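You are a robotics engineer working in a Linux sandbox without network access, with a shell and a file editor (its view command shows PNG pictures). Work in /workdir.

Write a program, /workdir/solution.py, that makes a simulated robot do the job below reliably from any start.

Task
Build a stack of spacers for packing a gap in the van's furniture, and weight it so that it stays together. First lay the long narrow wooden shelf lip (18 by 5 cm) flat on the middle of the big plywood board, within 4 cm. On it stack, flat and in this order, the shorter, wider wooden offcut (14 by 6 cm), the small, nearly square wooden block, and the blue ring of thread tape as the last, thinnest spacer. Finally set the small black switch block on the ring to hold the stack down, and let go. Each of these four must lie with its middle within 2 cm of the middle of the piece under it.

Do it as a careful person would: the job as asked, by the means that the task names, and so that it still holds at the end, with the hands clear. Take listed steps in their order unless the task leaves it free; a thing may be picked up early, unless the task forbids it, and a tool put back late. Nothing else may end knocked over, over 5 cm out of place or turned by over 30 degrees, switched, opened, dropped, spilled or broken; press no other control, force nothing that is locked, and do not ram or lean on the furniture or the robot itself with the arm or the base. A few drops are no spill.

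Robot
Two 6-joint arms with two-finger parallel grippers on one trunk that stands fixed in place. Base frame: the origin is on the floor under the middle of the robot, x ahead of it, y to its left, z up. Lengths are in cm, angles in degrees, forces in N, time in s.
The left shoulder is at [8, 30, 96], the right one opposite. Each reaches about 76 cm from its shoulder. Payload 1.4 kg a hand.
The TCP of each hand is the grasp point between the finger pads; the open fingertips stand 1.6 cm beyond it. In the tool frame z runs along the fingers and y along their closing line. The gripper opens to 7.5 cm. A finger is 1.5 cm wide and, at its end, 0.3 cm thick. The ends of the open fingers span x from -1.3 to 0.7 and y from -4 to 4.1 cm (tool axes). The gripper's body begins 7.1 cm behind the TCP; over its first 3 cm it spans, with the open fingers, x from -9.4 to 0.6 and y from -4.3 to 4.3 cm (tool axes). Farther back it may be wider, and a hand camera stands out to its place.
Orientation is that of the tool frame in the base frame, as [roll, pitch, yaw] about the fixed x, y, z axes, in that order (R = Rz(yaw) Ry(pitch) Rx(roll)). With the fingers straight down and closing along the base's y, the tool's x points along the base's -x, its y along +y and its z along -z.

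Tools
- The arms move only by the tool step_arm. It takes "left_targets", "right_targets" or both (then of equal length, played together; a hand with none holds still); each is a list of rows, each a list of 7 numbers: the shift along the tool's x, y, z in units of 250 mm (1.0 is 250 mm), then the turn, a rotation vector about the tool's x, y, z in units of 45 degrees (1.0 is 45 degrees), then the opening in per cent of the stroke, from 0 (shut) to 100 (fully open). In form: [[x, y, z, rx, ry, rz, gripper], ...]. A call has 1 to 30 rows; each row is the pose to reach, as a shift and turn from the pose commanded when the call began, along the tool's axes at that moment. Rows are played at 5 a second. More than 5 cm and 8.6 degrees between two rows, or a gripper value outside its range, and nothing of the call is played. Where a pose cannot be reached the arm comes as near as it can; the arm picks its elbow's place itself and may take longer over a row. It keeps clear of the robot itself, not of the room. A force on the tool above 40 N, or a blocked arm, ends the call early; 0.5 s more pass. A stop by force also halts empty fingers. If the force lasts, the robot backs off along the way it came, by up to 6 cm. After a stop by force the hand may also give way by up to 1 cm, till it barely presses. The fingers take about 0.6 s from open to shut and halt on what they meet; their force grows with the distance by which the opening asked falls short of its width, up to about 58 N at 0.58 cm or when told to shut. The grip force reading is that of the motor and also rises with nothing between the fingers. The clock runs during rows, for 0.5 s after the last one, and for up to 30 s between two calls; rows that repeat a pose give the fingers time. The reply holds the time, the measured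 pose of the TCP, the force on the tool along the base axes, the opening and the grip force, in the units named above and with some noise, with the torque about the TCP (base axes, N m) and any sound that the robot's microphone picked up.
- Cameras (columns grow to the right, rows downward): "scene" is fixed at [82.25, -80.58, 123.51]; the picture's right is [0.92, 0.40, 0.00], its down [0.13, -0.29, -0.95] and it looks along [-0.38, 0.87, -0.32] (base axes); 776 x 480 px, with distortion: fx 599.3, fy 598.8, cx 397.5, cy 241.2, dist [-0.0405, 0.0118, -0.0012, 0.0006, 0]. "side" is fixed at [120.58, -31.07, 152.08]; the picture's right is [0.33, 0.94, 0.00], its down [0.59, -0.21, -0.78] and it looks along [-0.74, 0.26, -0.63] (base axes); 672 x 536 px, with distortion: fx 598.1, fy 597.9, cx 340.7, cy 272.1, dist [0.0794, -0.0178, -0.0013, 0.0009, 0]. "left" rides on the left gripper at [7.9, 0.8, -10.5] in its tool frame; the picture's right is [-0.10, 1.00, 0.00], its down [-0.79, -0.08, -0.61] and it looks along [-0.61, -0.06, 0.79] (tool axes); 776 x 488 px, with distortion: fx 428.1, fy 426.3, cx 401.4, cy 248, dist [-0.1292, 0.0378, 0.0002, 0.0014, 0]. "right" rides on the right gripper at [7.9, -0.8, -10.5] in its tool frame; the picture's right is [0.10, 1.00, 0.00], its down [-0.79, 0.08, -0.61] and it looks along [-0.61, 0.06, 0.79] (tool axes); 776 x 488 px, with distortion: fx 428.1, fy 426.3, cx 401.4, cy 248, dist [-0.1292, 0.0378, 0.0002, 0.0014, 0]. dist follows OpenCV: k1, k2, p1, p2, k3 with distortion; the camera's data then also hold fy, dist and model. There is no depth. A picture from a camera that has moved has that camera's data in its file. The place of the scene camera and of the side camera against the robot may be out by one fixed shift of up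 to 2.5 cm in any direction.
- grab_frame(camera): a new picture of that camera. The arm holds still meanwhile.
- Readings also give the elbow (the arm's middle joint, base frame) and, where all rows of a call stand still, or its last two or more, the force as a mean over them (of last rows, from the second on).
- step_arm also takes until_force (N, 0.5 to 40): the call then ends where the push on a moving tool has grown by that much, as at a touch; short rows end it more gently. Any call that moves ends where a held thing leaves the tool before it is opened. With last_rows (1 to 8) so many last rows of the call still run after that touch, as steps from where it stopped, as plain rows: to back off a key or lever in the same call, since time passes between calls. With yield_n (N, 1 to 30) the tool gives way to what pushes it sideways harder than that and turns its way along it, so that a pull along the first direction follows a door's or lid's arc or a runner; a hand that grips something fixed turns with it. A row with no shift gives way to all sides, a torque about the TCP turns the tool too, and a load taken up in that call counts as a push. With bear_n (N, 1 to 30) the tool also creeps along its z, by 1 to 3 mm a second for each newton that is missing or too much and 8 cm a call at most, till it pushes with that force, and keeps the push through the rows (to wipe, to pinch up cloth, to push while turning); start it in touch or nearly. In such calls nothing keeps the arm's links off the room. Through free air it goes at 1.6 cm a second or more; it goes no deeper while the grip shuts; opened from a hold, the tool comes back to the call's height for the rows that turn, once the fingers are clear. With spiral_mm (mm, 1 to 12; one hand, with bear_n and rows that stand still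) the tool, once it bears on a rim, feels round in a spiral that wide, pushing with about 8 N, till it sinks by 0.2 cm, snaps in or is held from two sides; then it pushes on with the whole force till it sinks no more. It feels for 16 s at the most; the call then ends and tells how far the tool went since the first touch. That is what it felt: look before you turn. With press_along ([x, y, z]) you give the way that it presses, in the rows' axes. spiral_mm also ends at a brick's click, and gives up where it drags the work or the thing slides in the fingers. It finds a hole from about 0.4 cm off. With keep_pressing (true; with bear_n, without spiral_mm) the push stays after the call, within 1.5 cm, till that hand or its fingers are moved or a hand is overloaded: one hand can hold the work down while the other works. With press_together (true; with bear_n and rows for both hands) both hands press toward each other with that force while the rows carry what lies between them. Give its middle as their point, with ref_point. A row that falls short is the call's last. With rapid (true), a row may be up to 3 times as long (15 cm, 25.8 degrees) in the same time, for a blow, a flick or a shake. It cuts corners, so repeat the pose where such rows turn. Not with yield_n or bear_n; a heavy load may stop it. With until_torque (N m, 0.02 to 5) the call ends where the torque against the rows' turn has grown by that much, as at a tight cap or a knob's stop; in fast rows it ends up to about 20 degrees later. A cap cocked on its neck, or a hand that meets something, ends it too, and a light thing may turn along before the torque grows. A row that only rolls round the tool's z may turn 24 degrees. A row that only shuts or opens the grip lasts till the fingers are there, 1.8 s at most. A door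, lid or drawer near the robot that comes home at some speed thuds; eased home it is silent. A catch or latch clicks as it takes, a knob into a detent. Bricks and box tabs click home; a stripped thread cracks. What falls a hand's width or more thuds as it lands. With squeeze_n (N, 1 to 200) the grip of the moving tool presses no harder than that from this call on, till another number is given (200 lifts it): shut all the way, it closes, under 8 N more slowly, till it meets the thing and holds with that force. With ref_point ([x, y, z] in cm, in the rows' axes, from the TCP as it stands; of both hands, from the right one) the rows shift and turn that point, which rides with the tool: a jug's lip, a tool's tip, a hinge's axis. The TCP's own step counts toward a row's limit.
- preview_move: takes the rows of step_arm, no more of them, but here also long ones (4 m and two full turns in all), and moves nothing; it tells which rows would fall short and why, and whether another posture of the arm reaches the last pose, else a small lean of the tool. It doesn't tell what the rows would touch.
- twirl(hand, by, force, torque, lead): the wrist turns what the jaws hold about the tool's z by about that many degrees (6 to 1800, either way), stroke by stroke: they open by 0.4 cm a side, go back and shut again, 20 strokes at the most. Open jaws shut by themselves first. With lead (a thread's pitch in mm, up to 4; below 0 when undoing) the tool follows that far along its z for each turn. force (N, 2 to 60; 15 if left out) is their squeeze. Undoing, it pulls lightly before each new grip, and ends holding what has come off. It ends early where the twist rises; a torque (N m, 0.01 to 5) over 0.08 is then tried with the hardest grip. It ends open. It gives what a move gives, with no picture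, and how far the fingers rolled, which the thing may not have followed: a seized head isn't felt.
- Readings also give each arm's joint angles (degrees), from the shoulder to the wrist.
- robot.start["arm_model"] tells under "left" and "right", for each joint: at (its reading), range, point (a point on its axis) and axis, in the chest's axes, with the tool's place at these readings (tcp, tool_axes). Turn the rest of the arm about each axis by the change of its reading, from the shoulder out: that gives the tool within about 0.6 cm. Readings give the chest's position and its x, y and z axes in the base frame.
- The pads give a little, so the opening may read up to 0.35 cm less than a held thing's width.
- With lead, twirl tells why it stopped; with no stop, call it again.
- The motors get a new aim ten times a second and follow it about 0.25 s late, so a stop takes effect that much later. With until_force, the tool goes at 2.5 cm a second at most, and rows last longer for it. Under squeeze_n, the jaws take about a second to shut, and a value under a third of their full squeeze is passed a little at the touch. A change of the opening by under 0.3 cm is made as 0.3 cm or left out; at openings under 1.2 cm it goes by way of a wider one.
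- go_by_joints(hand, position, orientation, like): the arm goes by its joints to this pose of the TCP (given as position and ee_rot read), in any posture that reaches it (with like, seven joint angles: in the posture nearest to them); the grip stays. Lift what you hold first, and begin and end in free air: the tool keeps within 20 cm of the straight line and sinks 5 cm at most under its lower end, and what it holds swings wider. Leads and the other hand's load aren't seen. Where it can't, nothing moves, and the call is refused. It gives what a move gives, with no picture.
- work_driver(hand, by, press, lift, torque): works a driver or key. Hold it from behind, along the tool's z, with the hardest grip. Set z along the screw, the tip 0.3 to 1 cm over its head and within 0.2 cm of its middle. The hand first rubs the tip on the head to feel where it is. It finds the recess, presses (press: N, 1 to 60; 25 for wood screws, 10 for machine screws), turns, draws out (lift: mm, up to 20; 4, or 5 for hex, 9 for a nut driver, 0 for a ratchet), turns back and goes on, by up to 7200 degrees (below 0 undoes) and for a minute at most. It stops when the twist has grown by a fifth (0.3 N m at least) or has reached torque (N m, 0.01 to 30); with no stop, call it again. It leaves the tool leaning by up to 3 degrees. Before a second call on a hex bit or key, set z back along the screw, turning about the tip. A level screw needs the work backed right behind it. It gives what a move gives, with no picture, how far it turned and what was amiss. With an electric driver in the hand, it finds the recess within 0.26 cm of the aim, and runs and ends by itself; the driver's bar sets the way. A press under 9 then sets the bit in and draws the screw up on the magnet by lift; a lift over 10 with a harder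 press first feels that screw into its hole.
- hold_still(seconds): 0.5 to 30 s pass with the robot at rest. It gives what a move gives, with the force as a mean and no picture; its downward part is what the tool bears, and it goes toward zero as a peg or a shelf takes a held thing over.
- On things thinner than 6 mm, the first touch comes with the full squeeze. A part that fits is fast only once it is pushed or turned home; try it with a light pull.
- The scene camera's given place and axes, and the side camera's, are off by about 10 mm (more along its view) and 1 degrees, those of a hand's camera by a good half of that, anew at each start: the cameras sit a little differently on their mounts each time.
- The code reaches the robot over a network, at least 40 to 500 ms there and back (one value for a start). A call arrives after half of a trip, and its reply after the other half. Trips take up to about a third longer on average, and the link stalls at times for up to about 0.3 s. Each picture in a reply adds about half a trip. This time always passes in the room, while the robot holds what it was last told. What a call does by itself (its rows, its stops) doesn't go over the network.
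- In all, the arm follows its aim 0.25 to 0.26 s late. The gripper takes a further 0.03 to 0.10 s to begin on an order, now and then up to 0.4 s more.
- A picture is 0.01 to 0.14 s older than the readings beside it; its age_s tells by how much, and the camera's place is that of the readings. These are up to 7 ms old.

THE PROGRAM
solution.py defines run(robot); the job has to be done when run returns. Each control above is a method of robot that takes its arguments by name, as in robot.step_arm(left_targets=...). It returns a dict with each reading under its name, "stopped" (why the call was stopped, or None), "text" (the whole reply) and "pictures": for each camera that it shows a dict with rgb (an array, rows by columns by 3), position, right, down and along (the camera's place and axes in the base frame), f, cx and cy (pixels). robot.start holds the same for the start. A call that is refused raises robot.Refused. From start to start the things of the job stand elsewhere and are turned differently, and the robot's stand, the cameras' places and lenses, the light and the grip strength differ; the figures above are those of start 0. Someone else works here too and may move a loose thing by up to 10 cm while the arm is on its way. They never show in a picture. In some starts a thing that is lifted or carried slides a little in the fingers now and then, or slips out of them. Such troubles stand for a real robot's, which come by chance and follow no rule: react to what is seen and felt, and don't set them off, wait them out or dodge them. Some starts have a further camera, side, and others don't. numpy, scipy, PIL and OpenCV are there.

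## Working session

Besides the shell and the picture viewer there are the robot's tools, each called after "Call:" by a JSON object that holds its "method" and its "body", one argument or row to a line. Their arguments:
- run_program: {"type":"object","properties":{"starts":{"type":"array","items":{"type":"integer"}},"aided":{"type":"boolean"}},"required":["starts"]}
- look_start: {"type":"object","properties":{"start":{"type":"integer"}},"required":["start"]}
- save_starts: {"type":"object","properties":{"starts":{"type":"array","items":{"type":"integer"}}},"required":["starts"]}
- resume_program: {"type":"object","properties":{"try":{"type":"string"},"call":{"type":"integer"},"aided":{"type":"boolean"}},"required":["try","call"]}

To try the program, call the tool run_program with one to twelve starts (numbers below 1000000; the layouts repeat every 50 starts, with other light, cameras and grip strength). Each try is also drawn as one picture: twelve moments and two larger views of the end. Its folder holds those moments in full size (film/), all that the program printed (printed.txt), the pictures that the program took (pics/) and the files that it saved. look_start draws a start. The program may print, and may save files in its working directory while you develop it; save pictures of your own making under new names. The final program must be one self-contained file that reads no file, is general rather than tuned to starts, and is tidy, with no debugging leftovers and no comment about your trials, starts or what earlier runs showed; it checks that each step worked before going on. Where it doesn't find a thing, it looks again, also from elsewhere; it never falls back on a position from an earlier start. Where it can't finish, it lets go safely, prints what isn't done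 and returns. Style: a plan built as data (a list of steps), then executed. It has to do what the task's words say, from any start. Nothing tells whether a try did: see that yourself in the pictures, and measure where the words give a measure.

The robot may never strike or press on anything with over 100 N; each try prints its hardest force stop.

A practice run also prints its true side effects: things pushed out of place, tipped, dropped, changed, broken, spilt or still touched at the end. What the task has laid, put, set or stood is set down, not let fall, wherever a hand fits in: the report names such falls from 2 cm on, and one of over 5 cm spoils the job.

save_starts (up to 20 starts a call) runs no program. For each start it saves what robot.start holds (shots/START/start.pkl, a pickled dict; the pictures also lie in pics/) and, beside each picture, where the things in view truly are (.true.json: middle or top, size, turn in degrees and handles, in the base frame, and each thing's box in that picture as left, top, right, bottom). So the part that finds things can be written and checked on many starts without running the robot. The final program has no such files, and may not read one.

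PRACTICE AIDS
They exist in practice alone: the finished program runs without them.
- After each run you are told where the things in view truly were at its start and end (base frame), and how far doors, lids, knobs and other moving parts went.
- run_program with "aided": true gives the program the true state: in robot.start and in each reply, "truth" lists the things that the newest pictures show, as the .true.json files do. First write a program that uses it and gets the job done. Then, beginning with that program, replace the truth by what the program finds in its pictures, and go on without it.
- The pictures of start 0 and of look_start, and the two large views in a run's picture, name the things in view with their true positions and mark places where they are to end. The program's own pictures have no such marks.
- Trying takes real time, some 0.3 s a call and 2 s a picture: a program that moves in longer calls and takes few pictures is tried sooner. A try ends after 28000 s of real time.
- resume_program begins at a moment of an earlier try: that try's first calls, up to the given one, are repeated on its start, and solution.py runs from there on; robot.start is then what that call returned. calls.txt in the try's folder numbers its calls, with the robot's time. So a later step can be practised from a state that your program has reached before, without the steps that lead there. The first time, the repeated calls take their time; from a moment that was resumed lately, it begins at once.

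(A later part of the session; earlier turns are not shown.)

```bash
cd /workdir && cat src/e_finding.py src/f_arm.py src/g_room.py
```

```text
# ---------------------------------------------------------------- finding things

CELL = 0.3
MAP_X, MAP_Y = np.arange(27, 84, CELL), np.arange(-57, 57, CELL)


class Map:
    """A picture as a map of one level, with the means to try an outline at every place."""

    def __init__(self, picture, camera, z):
        log, self.seen = picture.from_above(picture.log, camera, MAP_X, MAP_Y, z)
        light, bluer, self.redness = ((log - picture.bench_colour) @ np.float32(TONES[tone])
                                      for tone in ("lit", "blue", "wood"))
        self.kinds = {"wood": (bluer < 0.22) & (light > -2), "blue": bluer > 0.65,
                      "black": (light < -1.3) & (bluer > 0.22) & (bluer < 0.75)}
        self.clear = cv2.erode(self.seen.astype(np.uint8), np.ones((3, 3))).astype(np.float32)
        even = cv2.transform(log, picture.whiten)
        self.slopes = [cv2.Sobel(even, -1, 1 - dx, dx) / 8 * self.clear[..., None] for dx in (1, 0)]
        self.edges = {}

    def edge(self, heading):
        """How clear an edge runs through each cell along this heading."""
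        heading = 5 * round(heading / 5) % 180
        if heading not in self.edges:
            x, y = ahead(heading)[:2]
            stroke = np.zeros((11, 11), np.float32)
            for step in np.linspace(-4, 4, 33):
                stroke[round(5 + step * x), round(5 + step * y)] += 1 / 33
            across = cv2.filter2D(cv2.addWeighted(self.slopes[0], -y, self.slopes[1], x, 0), -1, stroke)
            square = cv2.transform(across * across, np.ones((1, 3), np.float32))
            edge = cv2.GaussianBlur(cv2.dilate(square / (square + 30), np.ones((2, 2))), (0, 0), 0.8)
            self.edges[heading] = np.pad((edge - 0.7 * cv2.blur(edge, (17, 17))) * self.clear, 70)
        return self.edges[heading]

    def outline_score(self, outline):
        total, count = np.zeros(self.seen.shape, np.float32), 0
        for a, b in zip(outline, np.roll(outline, -1, axis=0)):
            pieces = max(np.linalg.norm(b - a) / 2.2, 1e-3)
            edge = self.edge(np.degrees(np.arctan2(*(b - a)[::-1])))
            for share in (np.arange(np.ceil(pieces)) + 0.5) / np.ceil(pieces):
                x, y = 70 + np.rint((a + share * (b - a)) / CELL).astype(int)
                total += edge[x:x + len(MAP_X), y:y + len(MAP_Y)] * (pieces / np.ceil(pieces))
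            count += pieces
        return total / count

    def _mean(self, image, mask):
        mask = mask.astype(np.float32) / mask.sum()
        share = cv2.filter2D(self.clear, -1, mask)
        return np.where(share > 0.4, cv2.filter2D(image * self.clear, -1, mask) / (share + 1e-6), np.nan)

    def colour_score(self, outline, tone):
        """How well the colours inside the outline and round it suit a thing of this tone; 0 if they don't."""
        size = int(np.linalg.norm(outline, axis=1).max() / CELL) + 12
        inside = np.zeros((2 * size + 1,) * 2, np.uint8)
        cv2.fillPoly(inside, [np.rint(outline[:, ::-1] / CELL + size).astype(np.int32)], 1)
        around = cv2.dilate(inside, np.ones((19, 19))) - cv2.dilate(inside, np.ones((9, 9)))
        filled = self._mean(self.kinds[tone], inside)
        if tone == "wood":
            redder = self._mean(self.redness, inside) - self._mean(self.redness, around)
            return np.where(filled > 0.65, (redder / 0.02).clip(0.01, 1), 0)
        bare = self._mean(self.kinds["wood"], around)
        return np.where((filled > 0.55) & (bare > 0.6), filled + bare - 1, 0)

    def places(self, shape, free):
        """The best places for a thing among the free cells, each as score, x, y and yaw."""
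        best, yaws = np.full(self.seen.shape, -1.0), np.zeros(self.seen.shape)
        for yaw in range(0, shape.period or 1, 5):
            outline = shape.body.outline @ flat(0, 0, 0, yaw)[:2, :2].T
            if yaw % 15 == 0:
                colour = self.colour_score(outline, shape.body.tone)
            score = np.where(free & (colour > 0), self.outline_score(outline) + 0.25 * colour, -1)
            best, yaws = np.maximum(best, score), np.where(score > best, yaw, yaws)
        peaks = np.argwhere((best > 0.35) & (best == cv2.dilate(best, np.ones((9, 9)))))
        return sorted(((best[i, j], MAP_X[i], MAP_Y[j], yaws[i, j]) for i, j in peaks), reverse=True)[:4]


def bench_edge(picture, camera):
    """The x at which the bright bench top begins, or None."""
    red, seen = picture.from_above(picture.log[..., 0].copy(), camera, MAP_X, MAP_Y, BENCH_Z)
    rise, seen = red[2:] - red[:-2], seen[2:] & seen[:-2]
    steps = [np.median(row[kept]) if kept.sum() > 80 else 0 for row, kept in zip(rise, seen)]
    return MAP_X[1 + np.argmax(steps)] if max(steps) > 0.15 else None


def find(world, hand, picture, name, under=None):
    """Looks for a thing that lies on the bench, or on another thing. Gives whether it is there."""
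    shape, z = SHAPES[name], world.pose(under)[2, 3] + SHAPES[under].body.high if under else BENCH_Z
    cells = np.stack(np.meshgrid(MAP_X, MAP_Y, [z + 0.9], indexing="ij"), axis=-1)[:, :, 0]
    free = cells[..., 0] > world.bench_edge
    for other in world.anchor:
        points = apply(inverse(world.pose(other)), cells - 1.5 * UP * (other == under))
        distance = SHAPES[other].body.distance(points)
        free &= distance < 1 if other == under else distance > 0.5
    saved, best = world.save(), (0, world.save())
    for score, x, y, yaw in Map(picture, world.camera(hand), z + shape.body.high).places(shape, free):
        world.put(name, flat(x, y, z, yaw), ANYWHERE)
        fit = world.observe(picture, hand, [name], within=3.5)[name]
        if DEBUG: print("   ", name, round(score, 2), round(x, 1), round(y, 1), yaw, fit)
        if fit.convinces(name) and fit.met > best[0]:
            best = fit.met, world.save()
        world.restore(saved)
    world.restore(best[1])
    return name in world.anchor


# ---------------------------------------------------------------- moving an arm

class Trouble(Exception):
    """A step did not go as planned and has to be thought over."""


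class Arm:
    """Moves one arm by its joints, and makes up for their friction."""
    FRICTION = np.array([0.15, 0.6, 0.45, 0.5, 0.22, 0.18])

    def __init__(self, robot, world, hand):
        self.robot, self.world, self.hand = robot, world, hand
        self.kinematics = world.kinematics[hand]
        self.command, self.aim = read_pose(robot.start, hand), world.joints[hand].copy()
        self.lag = {1: self.FRICTION.copy(), -1: -self.FRICTION}
        self.way = np.zeros(6)
        self.grip = 100.0

    @property
    def joints(self):
        return self.world.joints[self.hand]

    def _play(self, aims, **options):
        for first in range(0, len(aims), 30):
            poses = [self.kinematics.forward(aim) for aim in aims[first:first + 30]]
            steps = [inverse(self.command) @ pose for pose in poses]
            rows = [[*(step[:3, 3] / 25).tolist(), *(np.degrees(turn_vector(step[:3, :3])) / 45).tolist(), self.grip]
                    for step in steps]
            reply = self.robot.step_arm(**{self.hand + "_targets": rows}, **options)
            for hand in HANDS:
                self.world.read(hand, reply)
            self.command, self.aim = poses[-1], aims[first:first + 30][-1]
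            if reply["stopped"]:
                self.command, self.aim = read_pose(reply, self.hand), self.joints.copy()
                raise Trouble(f"the {self.hand} arm was stopped: {reply['stopped']}")

    def follow(self, path, pace=3.0):
        """Goes through these joint readings, by about so many cm a row."""
        aims, aim, at = [], self.aim, self.joints
        moved = np.zeros(6, bool)
        for joints in self.kinematics.sample([at, *path], pace)[1:]:
            moving = abs(joints - at) > 0.06
            self.way = np.where(moving, np.sign(joints - at), self.way)
            wanted = np.where(moving, joints + np.where(self.way > 0, self.lag[1], self.lag[-1]), aim)
            wanted = wanted.clip(self.kinematics.range[:, 0] + 0.3, self.kinematics.range[:, 1] - 0.3)
            aims += self.kinematics.sample([aim, wanted], 4.5, 8)[1:]
            aim, at, moved = wanted, np.where(moving, joints, at), moved | moving
        if moved.any():
            self._play(aims + aims[-1:])
            for way, lag in self.lag.items():
                seen = (self.aim - self.joints).clip(way * self.FRICTION - 1.5, way * self.FRICTION + 1.5)
                lag += np.where(moved & (self.way == way), 0.25 * (seen - lag), 0)

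    def reach(self, goal):
        joints = self.world.joints_for(self.hand, goal, self.joints)
        if joints is None:
            raise Trouble(f"the {self.hand} arm can't reach there")
        return joints

    def glide(self, goal, pace=1.0):
        """Takes the tool along a straight line."""
        start = self.world.tool(self.hand)
        count = int(apart(start, goal)[0] / 1.5) + 1
        self.follow([self.reach(between(start, goal, (i + 1) / count)) for i in range(count)], pace)

    def settle(self, goal, within=0.1, tries=4):
        """Corrects till the tool is that near to the goal. Gives what is left, in cm."""
        for _ in range(tries):
            if apart(self.world.tool(self.hand), goal)[0] < within:
                break
            self.glide(goal)
        return apart(self.world.tool(self.hand), goal)[0]

    def set_jaws(self, opening, squeeze=200):
        self.grip = float(np.clip(100 * opening / FULL_OPENING, 0, 100))
        self._play([self.aim] * 3, squeeze_n=squeeze)
        return self.world.opening[self.hand]


# ---------------------------------------------------------------- room to move

FINGER_BULK = np.vstack([dotted(line, 0.6) for line in (
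    [[0.5, 0, 1.6], [0.97, 0, -1.85], [1.28, 0, -4.2], [0.6, 0, -7]],
    [[0.5, 0.32, 1.6], *FINGER_FRONT[1:], *FINGER_ROOT[:2]],
    [[-0.7, 0, 1.5], FINGER_BACK[2], FINGER_ROOT[3]],
    [[-0.7, 0.32, 1.5], [-2.9, 0.6, -1.7], [-5, 2.5, -7]])])
# Balls round the gripper's body, its camera and the wrist: x, y, z and radius.
HAND_BULK = np.array([[x, y, -8.5, 2.0] for x in (-7.9, -5.5, -3, -0.8) for y in (-4.5, -1.5, 1.5, 4.5)]
                     + [[8.57, 0.8, -11.37, 2.45], [5.5, 0.4, -11.5, 2.3], [0, 0, -12.5, 3.8],
                        [0, 0, -16.6, 4.8], [0, 0, -22, 4.8]])
LEAST_ROOM, TRAVEL_ROOM = 0.15, 1.6
LEAST_BEND = 27      # the elbow's reading, some way short of the stretched arm


class Room:
    """Tells where a hand can be, given the bench and the things that are known."""

    def __init__(self, world, hand, opening=None, without=None):
        self.world, self.hand, self.kinematics = world, hand, world.kinematics[hand]
        self.shoulder = self.kinematics.points[0]
        opening = world.opening[hand] if opening is None else opening
        fingers = np.vstack([finger_points(FINGER_BULK, opening, side) for side in (1, -1)])
        self.balls = np.vstack([np.c_[fingers, np.zeros(len(fingers))], HAND_BULK * [1, SIDE[hand], 1, 1]])
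        self.obstacles = [(frame([-world.bench_edge - 50, 0, 0]), Prism(rectangle(100, 240), 0, BENCH_Z, "wood"))]
        self.obstacles += [(inverse(world.pose(name)), SHAPES[name].bulk)
                           for name in world.anchor if name != without and not world.holder[name]]

    def _distances(self, points):
        return np.min([prism.distance(apply(back, points)) for back, prism in self.obstacles], axis=0)

    def of_hand(self, tool):
        return (self._distances(apply(tool, self.balls[:, :3])) - self.balls[:, 3]).min()

    def tightness(self, tool):
        """The cost of a pose that leaves the camera or the gripper's body little room."""
        balls = self.balls[-len(HAND_BULK):]
        return max(0, 1.2 - (self._distances(apply(tool, balls[:, :3])) - balls[:, 3]).min())

    def of_thing(self, name, pose):
        rim = SHAPES[name].rim
        return self._distances(apply(pose, np.vstack([rim, rim[::3] * 0.4, rim + SHAPES[name].top * UP]))).min()

    def at(self, tool):
        """The room round the hand and what it holds."""
        load = self.world.held_by(self.hand)
        return min(self.of_hand(tool), self.of_thing(load, tool @ self.world.local(load)) if load else np.inf)

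    def outward(self, point):
        """The heading from the shoulder to a point."""
        return bearing(np.asarray(point)[:2] - self.shoulder[:2])

    def posture(self, tool, margin=3):
        """The joints for a pose that is well within reach, or None."""
        wrist = apply(tool, [0, 0, -16.65])
        if np.linalg.norm(wrist - self.kinematics.points[1]) > 60:
            return None
        seed = UPRIGHT + [-SIDE[self.hand] * self.outward(wrist), 0, 0, -30, 0, 0]
        joints = self.world.joints_for(self.hand, tool, seed, margin)
        return joints if joints is not None and joints[2] >= LEAST_BEND else None

    def _raised(self, joints, z):
        """The same tool pose at a greater height, drawn in as far as the arm needs."""
        tool = self.world.tool(self.hand, joints=joints)
        if tool[2, 3] >= z:
            return joints
        for inward in (0, 2, 4, 7, 10, 14):
            raised = self.posture(shifted(tool, (z - tool[2, 3]) * UP - inward * ahead(self.outward(tool[:3, 3]))))
            if raised is not None:
                return raised
        return joints

    def is_free(self, path, wanted=TRAVEL_ROOM):
        """Whether the room along a path is as wanted, or near its ends as much as these allow."""
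        tools = np.array([self.world.tool(self.hand, joints=joints) for joints in self.kinematics.sample(path, 1.0)])
        rooms = np.array([self.at(tool) for tool in tools])
        allowed = [rooms[end] + 0.25 * np.linalg.norm(tools[:, :3, 3] - tools[end, :3, 3], axis=1) for end in (0, -1)]
        return (rooms > np.minimum(np.minimum(*allowed), wanted) - 0.15).all()

    def route(self, goal, lift=0.0):
        """Joint readings that lead to the goal over whatever is in the way."""
        start = self.world.joints[self.hand]
        heights = sorted(self.world.tool(self.hand, joints=joints)[2, 3] for joints in (start, goal))
        for z in [heights[0] + lift, *(heights[1] + rise for rise in (0, 2, 4, 7, 11, 16))]:
            path = [self._raised(start, z), self._raised(goal, z), goal]
            if z >= heights[0] + lift and self.is_free([start, *path]):
                return path
        raise Trouble(f"the {self.hand} arm has no free way")

    def way_out(self, length=4.5):
        """The pose a short, straight way off that takes the hand most surely clear."""
        tool, best = self.world.tool(self.hand), None
        back = -ahead(bearing(tool[:, 2] - tool[:, 0]))
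        for rank, slope in enumerate((None, 60, 90, 20, 0)):
            way = -tool[:3, 2] if slope is None else back * np.cos(np.radians(slope)) + UP * np.sin(np.radians(slope))
            if self.world.joints_for(self.hand, shifted(tool, length * way), self.world.joints[self.hand]) is not None:
                rooms = [self.at(shifted(tool, share * length * way)) for share in np.linspace(0.15, 1, 7)]
                score = 3 * min(min(rooms), 0.3) + min(rooms[-1], 1.0) - 0.1 * rank
                if best is None or score > best[0]:
                    best = score, shifted(tool, length * way)
        return tool if best is None else best[1]
```

```bash
cd /workdir && cat src/h_plan.py
```

```text
# ---------------------------------------------------------------- choosing grips and places

TILTS = (28, 34, 39, 43, 46, 49, 52, 55, 58, 62, 68, 74)
SLANTS = (0, 12, -12, 24, -24, 36, -36, 48, -48, 60, -60)     # of the fingers' heading against the arm's
HOVER, APPROACH, EASY_REACH = 1.8, 7.5, 61.5


@dataclass
class Grip:
    hand: str
    tool: np.ndarray     # the tool's pose in the thing's axes
    cost: float


@dataclass
class Spot:
    """Where a piece's middle is to come to lie, and on what; None is the bench."""
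    point: np.ndarray
    under: str = None
    cost: float = 0.0


def grip_frame(shape, direction, short, tilt):
    """The tool with its tips just over the thing's underside, so far short of its middle."""
    sine, cosine = np.sin(np.radians(tilt)), np.cos(np.radians(tilt))
    tips = 0.3 if shape.body.high < 2.5 else 0.8
    position = UP * (tips + 0.5 * sine + 1.6 * cosine) - ahead(direction) * (1.6 * sine - 0.5 * cosine - 0.3 + short)
    return tool_frame(position, direction, tilt)


def strain(joints):
    """The cost of an arm that is nearly stretched, or of a wrist that is bent far sideways."""
    return max(0, 46 - joints[2]) / 10 + ((joints[4] - 90) / 45) ** 2


def grips(world, name, pose):
    """The ways to take hold of a thing that lies in this pose, each still to be checked."""
    shape, found = SHAPES[name], []
    for hand in HANDS:
        outward = bearing(pose[:3, 3] - world.kinematics[hand].points[0]) - yaw_of(pose)
        for direction in (0, 90, 180, 270) if shape.period else [outward + slant for slant in SLANTS[:7]]:
            width, length = shape.span(ahead(direction + 90)), shape.span(ahead(direction))
            if width < FULL_OPENING - 0.4 and abs(wrap(direction - outward)) < 100:
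                shorts = np.arange(0, length / 2 - 1.2, max(length / 8, 1.0) - 0.01) if shape.body.tone == "wood" else [0]
                found += [Grip(hand, grip_frame(shape, direction, short, tilt),
                               abs(tilt - 42) / 25 + 2 * (tilt > 60) + 4 * short / length + 3 * (width > 6.5))
                          for short, tilt in product(shorts, TILTS)]
    return sorted(found, key=lambda grip: grip.cost)


def awkwardness(world, name, pose, under):
    """The cost of a piece that overhangs what is under it, or that crowds the things on the bench."""
    rim, cost = apply(pose, SHAPES[name].rim), 0.0
    if under:
        points = apply(inverse(world.pose(under)), rim) * [1, 1, 0] + 0.5 * UP
        cost += 1.5 * (SHAPES[under].body.distance(points) > 0.6).mean()
    elif rim[:, 0].min() < world.bench_edge + 2:
        return np.inf
    for other in set(world.anchor) - {name, under, "board" if under else None}:
        if not world.holder[other] and world.pose(other)[2, 3] < BENCH_Z + 1:
            points = apply(inverse(world.pose(other)), rim) * [1, 1, 0] + 0.5 * UP
            cost += 0.8 * max(0, 2.5 - SHAPES[other].body.distance(points).min())
    return cost


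def best_goal(world, name, hand, tool, spots, limit=np.inf):
    """For a piece that is held with the tool so: the cheapest pose on one of the spots, and its cost."""
    room, best = Room(world, hand, without=name, opening=FULL_OPENING), (None, limit)
    for spot, slant in product(spots, SLANTS):
        if spot.cost + (slant / 75) ** 2 >= best[1]:
            continue
        goal = flat(*spot.point, room.outward(spot.point) + slant - bearing(tool[:, 2] - tool[:, 0]))
        cost = spot.cost + awkwardness(world, name, goal, spot.under)
        if cost >= best[1] or room.of_hand(goal @ tool) < LEAST_ROOM or room.of_thing(name, shifted(goal, UP)) < 0.8:
            continue
        joints = room.posture(shifted(goal @ tool, HOVER * UP))
        if joints is not None:
            cost += strain(joints) + room.tightness(goal @ tool)
            best = (goal, cost) if cost < best[1] else best
    return best


def best_grip(world, name, spots, failed=()):
    """The cheapest grip with which a thing can be both taken and laid on one of the spots, and its cost."""
    pose, best = world.pose(name), (None, np.inf)
    rooms = {hand: Room(world, hand, opening=FULL_OPENING) for hand in HANDS}
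    for grip in grips(world, name, pose):
        if grip.cost >= best[1]:
            break
        room, tool = rooms[grip.hand], pose @ grip.tool
        if min(room.of_hand(tool @ frame([0, 0, -back])) for back in (0, 1.5, 3, 5)) < LEAST_ROOM:
            continue
        joints = room.posture(tool)
        if joints is not None and room.posture(tool @ frame([0, 0, -APPROACH]), margin=5) is not None:
            cost = grip.cost + strain(joints) + room.tightness(tool)
            cost += sum(other.hand == grip.hand and apart(other.tool, grip.tool)[1] < 7 for other in failed)
            goal, more = best_goal(world, name, grip.hand, grip.tool, spots, best[1] - cost)
            if goal is not None:
                best = grip, cost + more
    return best


def spots_on(world, under, slack):
    """The middle of a thing's top; where that is at the end of the arms' reach, a point up to slack nearer."""
    middle = world.middle(under)
    reach = min(np.linalg.norm((middle - arm.points[0])[:2]) for arm in world.kinematics.values())
    return [Spot(middle - np.clip(reach - EASY_REACH, 0, slack) * ahead(bearing(middle)), under)]


def spots_on_bench(world, name):
    """Free places along the bench's front, where a piece is easy to take again."""
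    x, y = world.bench_edge + 4 + SHAPES[name].span(ahead(0)) / 2, world.pose(name)[1, 3]
    return [Spot(np.array([x, across, BENCH_Z]), None, abs(across - y) / 30 + abs(across) / 30) for across in range(-32, 33, 4)]


def pulls(world, name):
    """Ways to hook a side of a thing and draw it in: the hook's place, and the thing's poses on the way."""
    shape, pose = SHAPES[name], world.pose(name)
    for direction, travel in product((0, 90, 180, 270), (4, 6, 8)):
        out, along = ahead(direction), ahead(direction + 90)
        depth, length = shape.span(out), shape.span(along)
        for lever in (0, length / 2 - 2, 2 - length / 2) if length > 10 else (0,):
            # Pushed off its middle, a sliding thing turns about a point on the other side.
            pivot = -(length ** 2 + depth ** 2) / 12 / (lever or 1e-3)
            angle = np.degrees(travel / (lever - pivot))
            swings = [frame(pivot * along) @ flat(0, 0, 0, share * angle) @ frame(-pivot * along)
                      for share in np.linspace(0, 1, 5)]
            yield out * depth / 2 + lever * along, out, [pose @ swing for swing in swings]


def hook_path(room, hook, out, poses, tilt):
    """The poses of the shut fingers that come down behind the hook's place and follow it, or None."""
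    heading, (sine, cosine) = room.outward(apply(poses[0], hook)), ahead(tilt)[[1, 0]]
    if (poses[0][:3, :3] @ out) @ ahead(heading) < 0.6:
        return None
    offset = UP * (0.6 + 0.5 * sine + 1.6 * cosine) + ahead(heading) * (1.3 * np.tan(np.radians(tilt + 8)) - 1.6 * sine + 0.5 * cosine)
    path = [tool_frame(apply(pose, hook) + offset, heading, tilt) for pose in poses]
    path = [shifted(path[0], 1.3 * ahead(heading) + height * UP) for height in (3.5, 0)] + path
    return path if all(room.of_hand(tool) > LEAST_ROOM and room.posture(tool) is not None for tool in path) else None


def best_pull(world, name, spots):
    """The hand and the path that best draw a thing to where it can be taken, or None."""
    saved, best = world.save(), (None, np.inf)
    for hand, (hook, out, poses) in product(HANDS, list(pulls(world, name))):
        room = Room(world, hand, opening=0, without=name)
        if any(room.of_thing(name, shifted(pose, UP)) < min(0.9, room.of_thing(name, shifted(poses[0], UP))) for pose in poses):
            continue
        path = next(filter(None, (hook_path(room, hook, out, poses, tilt) for tilt in (36, 42, 46, 50))), None)
        if path and poses[-1][0, 3] > world.bench_edge + 6:
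            world.put(name, poses[-1], LAID)
            cost = min(best_grip(world, name, spots)[1], np.linalg.norm(poses[-1][:3, 3] - room.shoulder))
            cost += apart(path[2], path[-1])[0] / 8
            world.restore(saved)
            best = ((hand, path), cost) if cost < best[1] else best
    return best[0]
```

```bash
cd /workdir && cat src/i_work.py; cat hook2.py; cat mk.sh build.sh
```

```text
# ---------------------------------------------------------------- the work

# Joint readings from which a hand's camera sees the bench from above.
LOOKOUTS = ([55, 7, 58, 84, 130, -112], [5, -5, 67, 83, 106, -112], [22, 21, 39, 83, 63, 107],
            [-16, -5, 78, 70, 55, 97], [34, 20, 45, 72, 100, -108])


def home(hand):
    return tool_frame([37, 36 * SIDE[hand], 105], 0, 15)


class Worker:
    """Looks, takes, lays and draws things in, and checks each of these as it goes."""

    def __init__(self, robot):
        self.robot, self.world = robot, World(robot.start)
        self.arms = {hand: Arm(robot, self.world, hand) for hand in HANDS}
        self.seated, self.width, self.edges = set(), {}, []
        self.tried = {name: [] for name in SHAPES}

    # ---- looking

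    def look(self, hand, watch=(), seek=()):
        """Takes a picture and brings the world up to date. The watched things may have moved."""
        world, picture = self.world, Picture(self.robot.grab_frame(camera=hand)["pictures"][hand])
        load = world.held_by(hand)
        if hand not in self.seated and not load and world.opening[hand] > FULL_OPENING - 0.2:
            saved = world.save()
            if world.observe(picture, hand, ["fingers"], trust=0.2)["fingers"].share > 0.9:
                self.seated.add(hand)
            else:
                world.restore(saved)
        picture.hide_fingers(world.seat(hand), world.opening[hand], 6 if hand in self.seated else 12)
        if load:
            world.loosen(load, CREPT)
            self._refit(picture, hand, load, [SLID])
        lying = [name for name in world.anchor if not world.holder[name]]
        saved, firm = world.save(), [name for name in lying if name not in watch]
        poor = [name for name, fit in world.observe(picture, hand, firm).items() if fit.due > 6 and fit.share < 0.6]
        if poor:
            world.restore(saved)
            world.observe(picture, hand, [name for name in firm if name not in poor])
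        lost = [name for name in lying if (name in watch or name in poor)
                and not self._refit(picture, hand, name, [NUDGED, TIPPED])]
        for name in lost:
            world.forget(name)
        if seek:
            self.edges += filter(None, [bench_edge(picture, world.camera(hand))])
            world.bench_edge = np.median(self.edges) if self.edges else world.bench_edge
        for name in [*lost, *seek]:
            for under in [None, *lying]:
                if name not in world.anchor and (under is None or under in world.anchor):
                    find(world, hand, picture, name, under)
        note("look", self, hand, picture, lost)

    def _refit(self, picture, hand, name, doubts):
        """Fits a thing as it was known, and as if it had moved. Keeps the better; gives whether it is there."""
        world, saved, best = self.world, self.world.save(), None
        for doubt in [None, *doubts]:
            if doubt is not None:
                world.loosen(name, doubt)
            fit = world.observe(picture, hand, [name])[name]
            note("refit", self, name, doubt, fit)
            score = fit.met - 0.5 * fit.due - (best is not None) * (1 + 0.04 * fit.due)
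            if best is None or score > best[0]:
                best = score, fit, world.save()
            world.restore(saved)
            if best[1].due < 6 or best[1].due - best[1].met < 1.5:
                break
        there = best[1].due < 6 or best[1].share > 0.55
        if there:
            world.restore(best[2])
        return there

    def survey(self, names, least=1):
        """Looks from above, from one place after another, till these things are known."""
        for count, (joints, hand) in enumerate(product(LOOKOUTS, HANDS)):
            if count >= least and all(name in self.world.anchor for name in names):
                return
            if not self.world.held_by(hand):
                self.go(hand, np.array(joints, float))
                self.look(hand, seek=[name for name in SHAPES if name not in self.world.anchor] or ["board"])
        missing = [SHAPES[name].title for name in names if name not in self.world.anchor]
        if missing:
            raise Trouble("I can't find the " + " or the ".join(missing))

    def need(self, *names):
        for name in names:
            if name not in self.world.anchor:
                raise Trouble(f"the {SHAPES[name].title} is no longer where it was")

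    # ---- moving

    def start(self):
        """Brings both hands up from in front of the bench, and looks round."""
        for hand, arm in self.arms.items():
            arm.glide(shifted(self.world.tool(hand), 9 * UP), 3)
            arm.follow([arm.reach(home(hand))], 4)
            self.look(hand)
        self.survey([], least=2)

    def park(self, hand):
        if apart(self.world.tool(hand), home(hand))[0] > 5:
            self._travel(hand, Room(self.world, hand).posture(home(hand)))

    def go(self, hand, joints, lift=0.0):
        """Takes one hand to these joint readings, with the other out of its way."""
        if joints is None:
            raise Trouble(f"the {hand} arm can't reach there")
        self.park(next(other for other in HANDS if other != hand))
        self._travel(hand, joints, lift)

    def _travel(self, hand, joints, lift=0.0):
        for waypoint in Room(self.world, hand).route(joints, lift):
            self.arms[hand].follow([waypoint], 2.0 if self.world.held_by(hand) else 3.5)

    def back_off(self, hand):
        self.arms[hand].glide(Room(self.world, hand).way_out())

    def recover(self):
        """After a trouble: learns what the hands still hold, and takes them clear."""
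        for hand, arm in self.arms.items():
            load = self.world.held_by(hand)
            if load and self.world.opening[hand] < self.width[hand] - 0.8:
                self.world.forget(load)
            if Room(self.world, hand).at(self.world.tool(hand)) < TRAVEL_ROOM:
                self.back_off(hand)
            if not self.world.held_by(hand) and arm.grip < 100:
                arm.set_jaws(FULL_OPENING)

    # ---- handling

    def take(self, name, grip):
        world, hand, arm, shape = self.world, grip.hand, self.arms[grip.hand], SHAPES[name]
        planned, width = world.pose(name), shape.span(grip.tool[:, 1])

        def tool(back):
            return world.pose(name) @ grip.tool @ frame([0, 0, -back])

        def is_lined_up(back):
            self.look(hand, watch=[name])
            self.need(name)
            if np.greater(apart(planned, world.pose(name)), (2, 12)).any():
                raise Trouble(f"the {shape.title} has been moved")
            error = inverse(tool(back)) @ world.tool(hand)
            allowed = np.array([0.25, min(0.3, 0.25 * (FULL_OPENING - width)), 0.25]) + 0.06 * max(back - 2, 0) ** 2
            return (abs(error[:3, 3]) < allowed).all() and apart(error, np.eye(4))[1] < 2.5 + back

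        self.go(hand, Room(world, hand).posture(tool(APPROACH), margin=1))
        for back in (APPROACH, 3.2, 0):
            for count in range(5):
                if back < APPROACH or count:
                    arm.settle(tool(back), within=0.12, tries=2 + count // 2)
                if is_lined_up(back):
                    break
            else:
                raise Trouble(f"the fingers don't get round the {shape.title}")
        arm.set_jaws(0, squeeze=10)
        self.width[hand] = arm.set_jaws(0, shape.squeeze)
        note("gripped", self, name, hand, width)
        if not width - 0.5 < self.width[hand] < width + 0.25:
            arm.set_jaws(FULL_OPENING)
            raise Trouble(f"the fingers missed the {shape.title}")
        world.put(name, world.tool(hand) @ inverse(grip.tool), GRIPPED, holder=hand)
        arm.glide(shifted(world.tool(hand), 1.2 * UP - 0.3 * ahead(bearing(world.tool(hand)[:, 2]))))
        self.back_off(hand)
        self.look(hand)

    def lay(self, name, spots, aim):
        """Sets the held piece down on the best of the spots, no more than aim off, and lets go."""
        world, hand = self.world, self.world.holder[name]
        arm, under, watch = self.arms[hand], spots[0].under, [spot.under for spot in spots[:1] if spot.under]
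        planned = best_goal(world, name, hand, inverse(world.local(name)), spots)[0]
        if planned is None:
            return False
        first = world.middle(under) if under else None

        def goal():
            return shifted(planned, world.middle(under) - first) if under else planned

        def tool(height):
            return shifted(goal(), height * UP) @ inverse(world.local(name))

        def error(looking=True):
            if looking:
                self.look(hand, watch=watch)
                self.need(*watch)
            if apart(goal(), planned)[0] > 2 or world.opening[hand] < self.width[hand] - 0.8:
                raise Trouble(f"the {SHAPES[name].title} or its place is not where it was")
            off = world.pose(name)[:3, 3] - goal()[:3, 3]
            note("error", self, name, looking, off)
            return np.linalg.norm(off[:2]), off[2]

        self.go(hand, Room(world, hand).posture(tool(HOVER), margin=1), lift=2.5)
        for height in (HOVER, 0.6):
            for count in range(4):
                if height < HOVER or count:
                    arm.settle(tool(height), within=0.12, tries=2)
                if error()[0] < 0.3 * height and lean_of(world.pose(name)) < 1 + height:
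                    break
        for count in range(14):
            arm.settle(tool(0.3), within=max(0.7 * aim, 0.08), tries=3)
            arm.glide(tool(-0.12), 0.25)
            if error(looking=False)[1] > 0.03:
                arm.glide(tool(-0.2), 0.25)
            if error(looking=False)[0] < aim * (1 + count / 14):
                aside, gap = error()
                if aside < aim * (1 + count / 14) and gap < 0.12 + 0.02 * count:
                    break
        else:
            raise Trouble(f"the {SHAPES[name].title} doesn't come to its place")
        pose = world.pose(name)
        note("release", self, name, hand)
        arm.set_jaws(self.width[hand] + 0.6)
        arm.set_jaws(FULL_OPENING)
        world.put(name, flat(*pose[:2, 3], goal()[2, 3], yaw_of(pose)), LAID)
        self.back_off(hand)
        self.look(hand, watch=[*watch, name])
        return True

    def pull(self, name, hand, path):
        world, arm, planned = self.world, self.arms[hand], self.world.pose(name)
        self.go(hand, Room(world, hand).posture(shifted(path[0], 3 * UP - 7 * ahead(bearing(path[0][:, 2])))))
        self.look(hand, watch=[name])
        self.need(name)
        if np.greater(apart(planned, world.pose(name)), (0.8, 5)).any():
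            raise Trouble(f"the {SHAPES[name].title} has been moved")
        arm.set_jaws(0, squeeze=10)
        arm.glide(shifted(path[0], UP), 2)
        arm.settle(path[0], within=0.3)
        arm.settle(path[1], within=0.25)
        arm.follow([arm.reach(tool) for tool in path[2:]], 0.6)
        arm.glide(shifted(path[-1], 3.5 * UP + ahead(bearing(path[-1][:, 2]))))
        world.forget(name)
        arm.set_jaws(FULL_OPENING)


# ---------------------------------------------------------------- the plan

@dataclass
class Step:
    piece: str
    under: str
    within: float        # how far the task lets its middle lie from that of the thing under it
    aim: float           # how exactly it is set down
    slack: float = 0.0   # how much of the allowance may be used to shorten the reach


PLAN = [
    Step("lip", under="board", within=4, aim=0.3, slack=2.2),
    Step("offcut", under="lip", within=2, aim=0.25),
    Step("block", under="offcut", within=2, aim=0.25),
    Step("ring", under="block", within=2, aim=0.07),     # it balances on the block's nut, hardly wider than its hole
    Step("switch", under="ring", within=2, aim=0.12),
]
MOST_ROUNDS = 40


def is_done(world, step):
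    if any(name not in world.anchor or world.holder[name] for name in (step.piece, step.under)):
        return False
    off = world.pose(step.piece)[:3, 3] - world.middle(step.under)
    return np.linalg.norm(off[:2]) < 0.75 * step.within and abs(off[2]) < 0.4 and lean_of(world.pose(step.piece)) < 5


def uppermost(world, name):
    """The thing on top of the pile that this thing bears; itself if it bears none."""
    for other in world.anchor:
        if other != name and not world.holder[other]:
            x, y, z = apply(inverse(world.pose(name)), world.pose(other)[:3, 3])
            if z > 1 and SHAPES[name].body.distance(np.array([x, y, 0.5])) < 0.5:
                return uppermost(world, other)
    return name


def advance(worker, step):
    """Does the next thing that this step needs."""
    world = worker.world
    load = next(filter(None, map(world.held_by, HANDS)), None)
    if any(name not in world.anchor for name in (step.piece, step.under)):
        return worker.survey([step.piece, step.under], least=0)
    spots = spots_on(world, step.under, step.slack)
    if load:
        if not (load == step.piece and worker.lay(load, spots, step.aim)) \
                and not worker.lay(load, spots_on_bench(world, load), 1.0):
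            raise Trouble(f"there is no place for the {SHAPES[load].title}")
        return None
    name = uppermost(world, step.piece)
    grip = best_grip(world, name, spots, worker.tried[name])[0] if name == step.piece else None
    if not grip and world.pose(name)[2, 3] < BENCH_Z + 0.3:
        pull = best_pull(world, name, spots)
        if pull:
            return worker.pull(name, *pull)
    grip = grip or best_grip(world, name, spots_on_bench(world, name), worker.tried[name])[0]
    if not grip:
        raise Trouble(f"the {SHAPES[name].title} is out of reach")
    worker.tried[name].append(grip)
    note("grip", worker, name, grip)
    return worker.take(name, grip)


def run(robot):
    worker = Worker(robot)
    worker.start()
    for _ in range(MOST_ROUNDS):
        step = next((step for step in PLAN if not is_done(worker.world, step)), None)
        if step is None:
            break
        try:
            advance(worker, step)
        except Trouble as trouble:
            print("Trouble:", trouble)
            worker.recover()
    for hand in HANDS:
        worker.park(hand)
    print("Not done:", [step.piece for step in PLAN if not is_done(worker.world, step)])


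def note(*args):
    pass


# ---- development only
import pickle, traceback, os
np.set_printoptions(precision=2, suppress=True, linewidth=220)
NAMES={'plywood offcut':'board','shelf lip':'lip','bamboo offcut':'offcut','mounting block':'block','thread tape':'ring','switch block':'switch'}
def truth_list(o): return o['truth'] if isinstance(o['truth'],list) else o['truth']['things']
def slim(r):
    o={k:v for k,v in r.items() if k!='pictures'}
    o['pictures']={c:dict(p) for c,p in r.get('pictures',{}).items()}
    for p in o['pictures'].values(): p['png']=cv2.imencode('.png',np.asarray(p.pop('rgb'))[:,:,::-1])[1].tobytes()
    return o
NOTES=[]; SPY=[]; WORKER=[]
def snap(k):
    w=k.world
    return pickle.dumps(dict(saved=w.save(),joints=w.joints,loads=w.loads,opening=w.opening,edge=w.bench_edge,seated=k.seated,width=k.width,given_seat=w.given_seat,
        arms={h:{a:getattr(x,a) for a in ('command','aim','lag','way','grip')} for h,x in k.arms.items()}))
class Spy:
    def __init__(s,robot): s._r=robot; s.start=robot.start; s.Refused=robot.Refused; s.log=[dict(slim(robot.start),call='start')]; s.truth={}; s.time=0
    def __getattr__(s,k):
        def f(**kw):
            before=snap(WORKER[0]) if WORKER else None
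            r=getattr(s._r,k)(**kw); s.log.append(dict(slim(r),call=k,args=kw,before=before)); s.time=r.get('time',s.time)
            if k=='grab_frame' and r.get('truth'): s.truth.update({NAMES[t['name']]:t for t in truth_list(r) if t['name'] in NAMES})
            if r.get('stopped'): say('STOPPED',r['stopped'])
            return r
        return f
def say(*a): NOTES.append(f'{len(SPY[0].log)-1} {SPY[0].time:.0f}s '+' '.join(map(str,a)))
def draw(w,pic,hand,text=''):
    im=np.ascontiguousarray(pic.rgb[:,:,::-1].astype(np.uint8))
    st=w._strokes(pic,hand,[n for n in w.anchor]+['fingers'])
    if len(st.owner):
        a,b=w._pixels(pic,hand,st,np.array([st.a,st.b]),w.state); n,off,cl,wo=w._measure(pic,hand,st,2.5)
        for p,q,o,c,k in zip(a,b,off,cl,wo):
            if k>0: cv2.line(im,tuple((((p*.75+q*.25)+.5)*16-8).astype(int).tolist()),tuple((((p*.25+q*.75)+.5)*16-8).astype(int).tolist()),(0,255,0) if abs(o)<1.5 and c>.3 else (0,0,255),1,cv2.LINE_AA,4)
    cv2.putText(im,text,(5,20),0,.7,(0,255,255),2)
    return im
REFITS=[]
def note(kind,k,*a):
    w=k.world; T=SPY[0].truth
    if kind=='refit':
        tag={id(None):'=',id(SLID):'S',id(NUDGED):'N',id(TIPPED):'T'}.get(id(a[1]),'?')
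        REFITS.append((a[0][:3] if a[1] is None else '')+f'{tag}{a[2].met:.0f}/{a[2].due:.0f}')
    elif kind=='look':
        hand,pic,lost=a; f=w.fits(pic,hand,list(w.anchor))
        say('look',hand[0],'*' if hand not in k.seated else '',' '.join(f'{n[:3]}{x.share:.2f}/{x.due:.0f}' for n,x in f.items() if x.due>3),'|',' '.join(REFITS),'LOST '+str(lost) if lost else ''); REFITS.clear()
        os.makedirs('looks',exist_ok=True); cv2.imwrite(f'looks/{len(SPY[0].log)-1:03d}.jpg',draw(w,pic,hand,str(len(SPY[0].log)-1)),[1,85])
    elif kind=='error':
        s=''
        if a[1] and a[0] in T: s=f" true {np.array(T[a[0]]['centre'][:2])} {T[a[0]]['foot_top_z'][0]} tilt {T[a[0]]['tilt']}"
        say('  seen' if a[1] else '  felt',a[0],a[2],f'lean {lean_of(w.pose(a[0])):.1f}',s)
    elif kind=='grip':
        t=w.pose(a[0])@a[1].tool; say('GRIP',a[0],a[1].hand,f'at {w.pose(a[0])[:3,3]} yaw {yaw_of(w.pose(a[0])):.0f} hd {bearing(t[:,2]):.0f} tilt {180-lean_of(t):.0f} short {np.linalg.norm(a[1].tool[:2,3]):.1f} edge {w.bench_edge:.1f}')
    elif kind=='gripped': say('gripped',a[0],f'{k.width[a[1]]:.2f} of {a[2]:.2f}')
    else: say(kind.upper(),*[x for x in a if isinstance(x,str)])
_run=run; _init=Worker.__init__; _print=print
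def _new_init(s,r): _init(s,r); WORKER[:]=[s]
Worker.__init__=_new_init
def print(*a): say('PRINT',*a); _print(f'[{len(SPY[0].log)-1}]',*a)
def run(robot):
    spy=Spy(robot); SPY[:]=[spy]
    try: _run(spy)
    except Exception: say(traceback.format_exc()); _print(traceback.format_exc()[-600:])
    finally:
        if WORKER:
            w=WORKER[0].world
            for n in w.anchor: say('END',n,w.pose(n)[:3,3],f'lean {lean_of(w.pose(n)):.1f}')
        pickle.dump(spy.log,open('log.pkl','wb')); open('notes.txt','w').write('\n'.join(NOTES)+'\n')
#!/bin/bash
cd /workdir; ./build.sh; cat lib.py hook2.py > solution.py; python3 -m py_compile solution.py
#!/bin/bash
cd /workdir; cat src/[a-y]_*.py > lib.py
```

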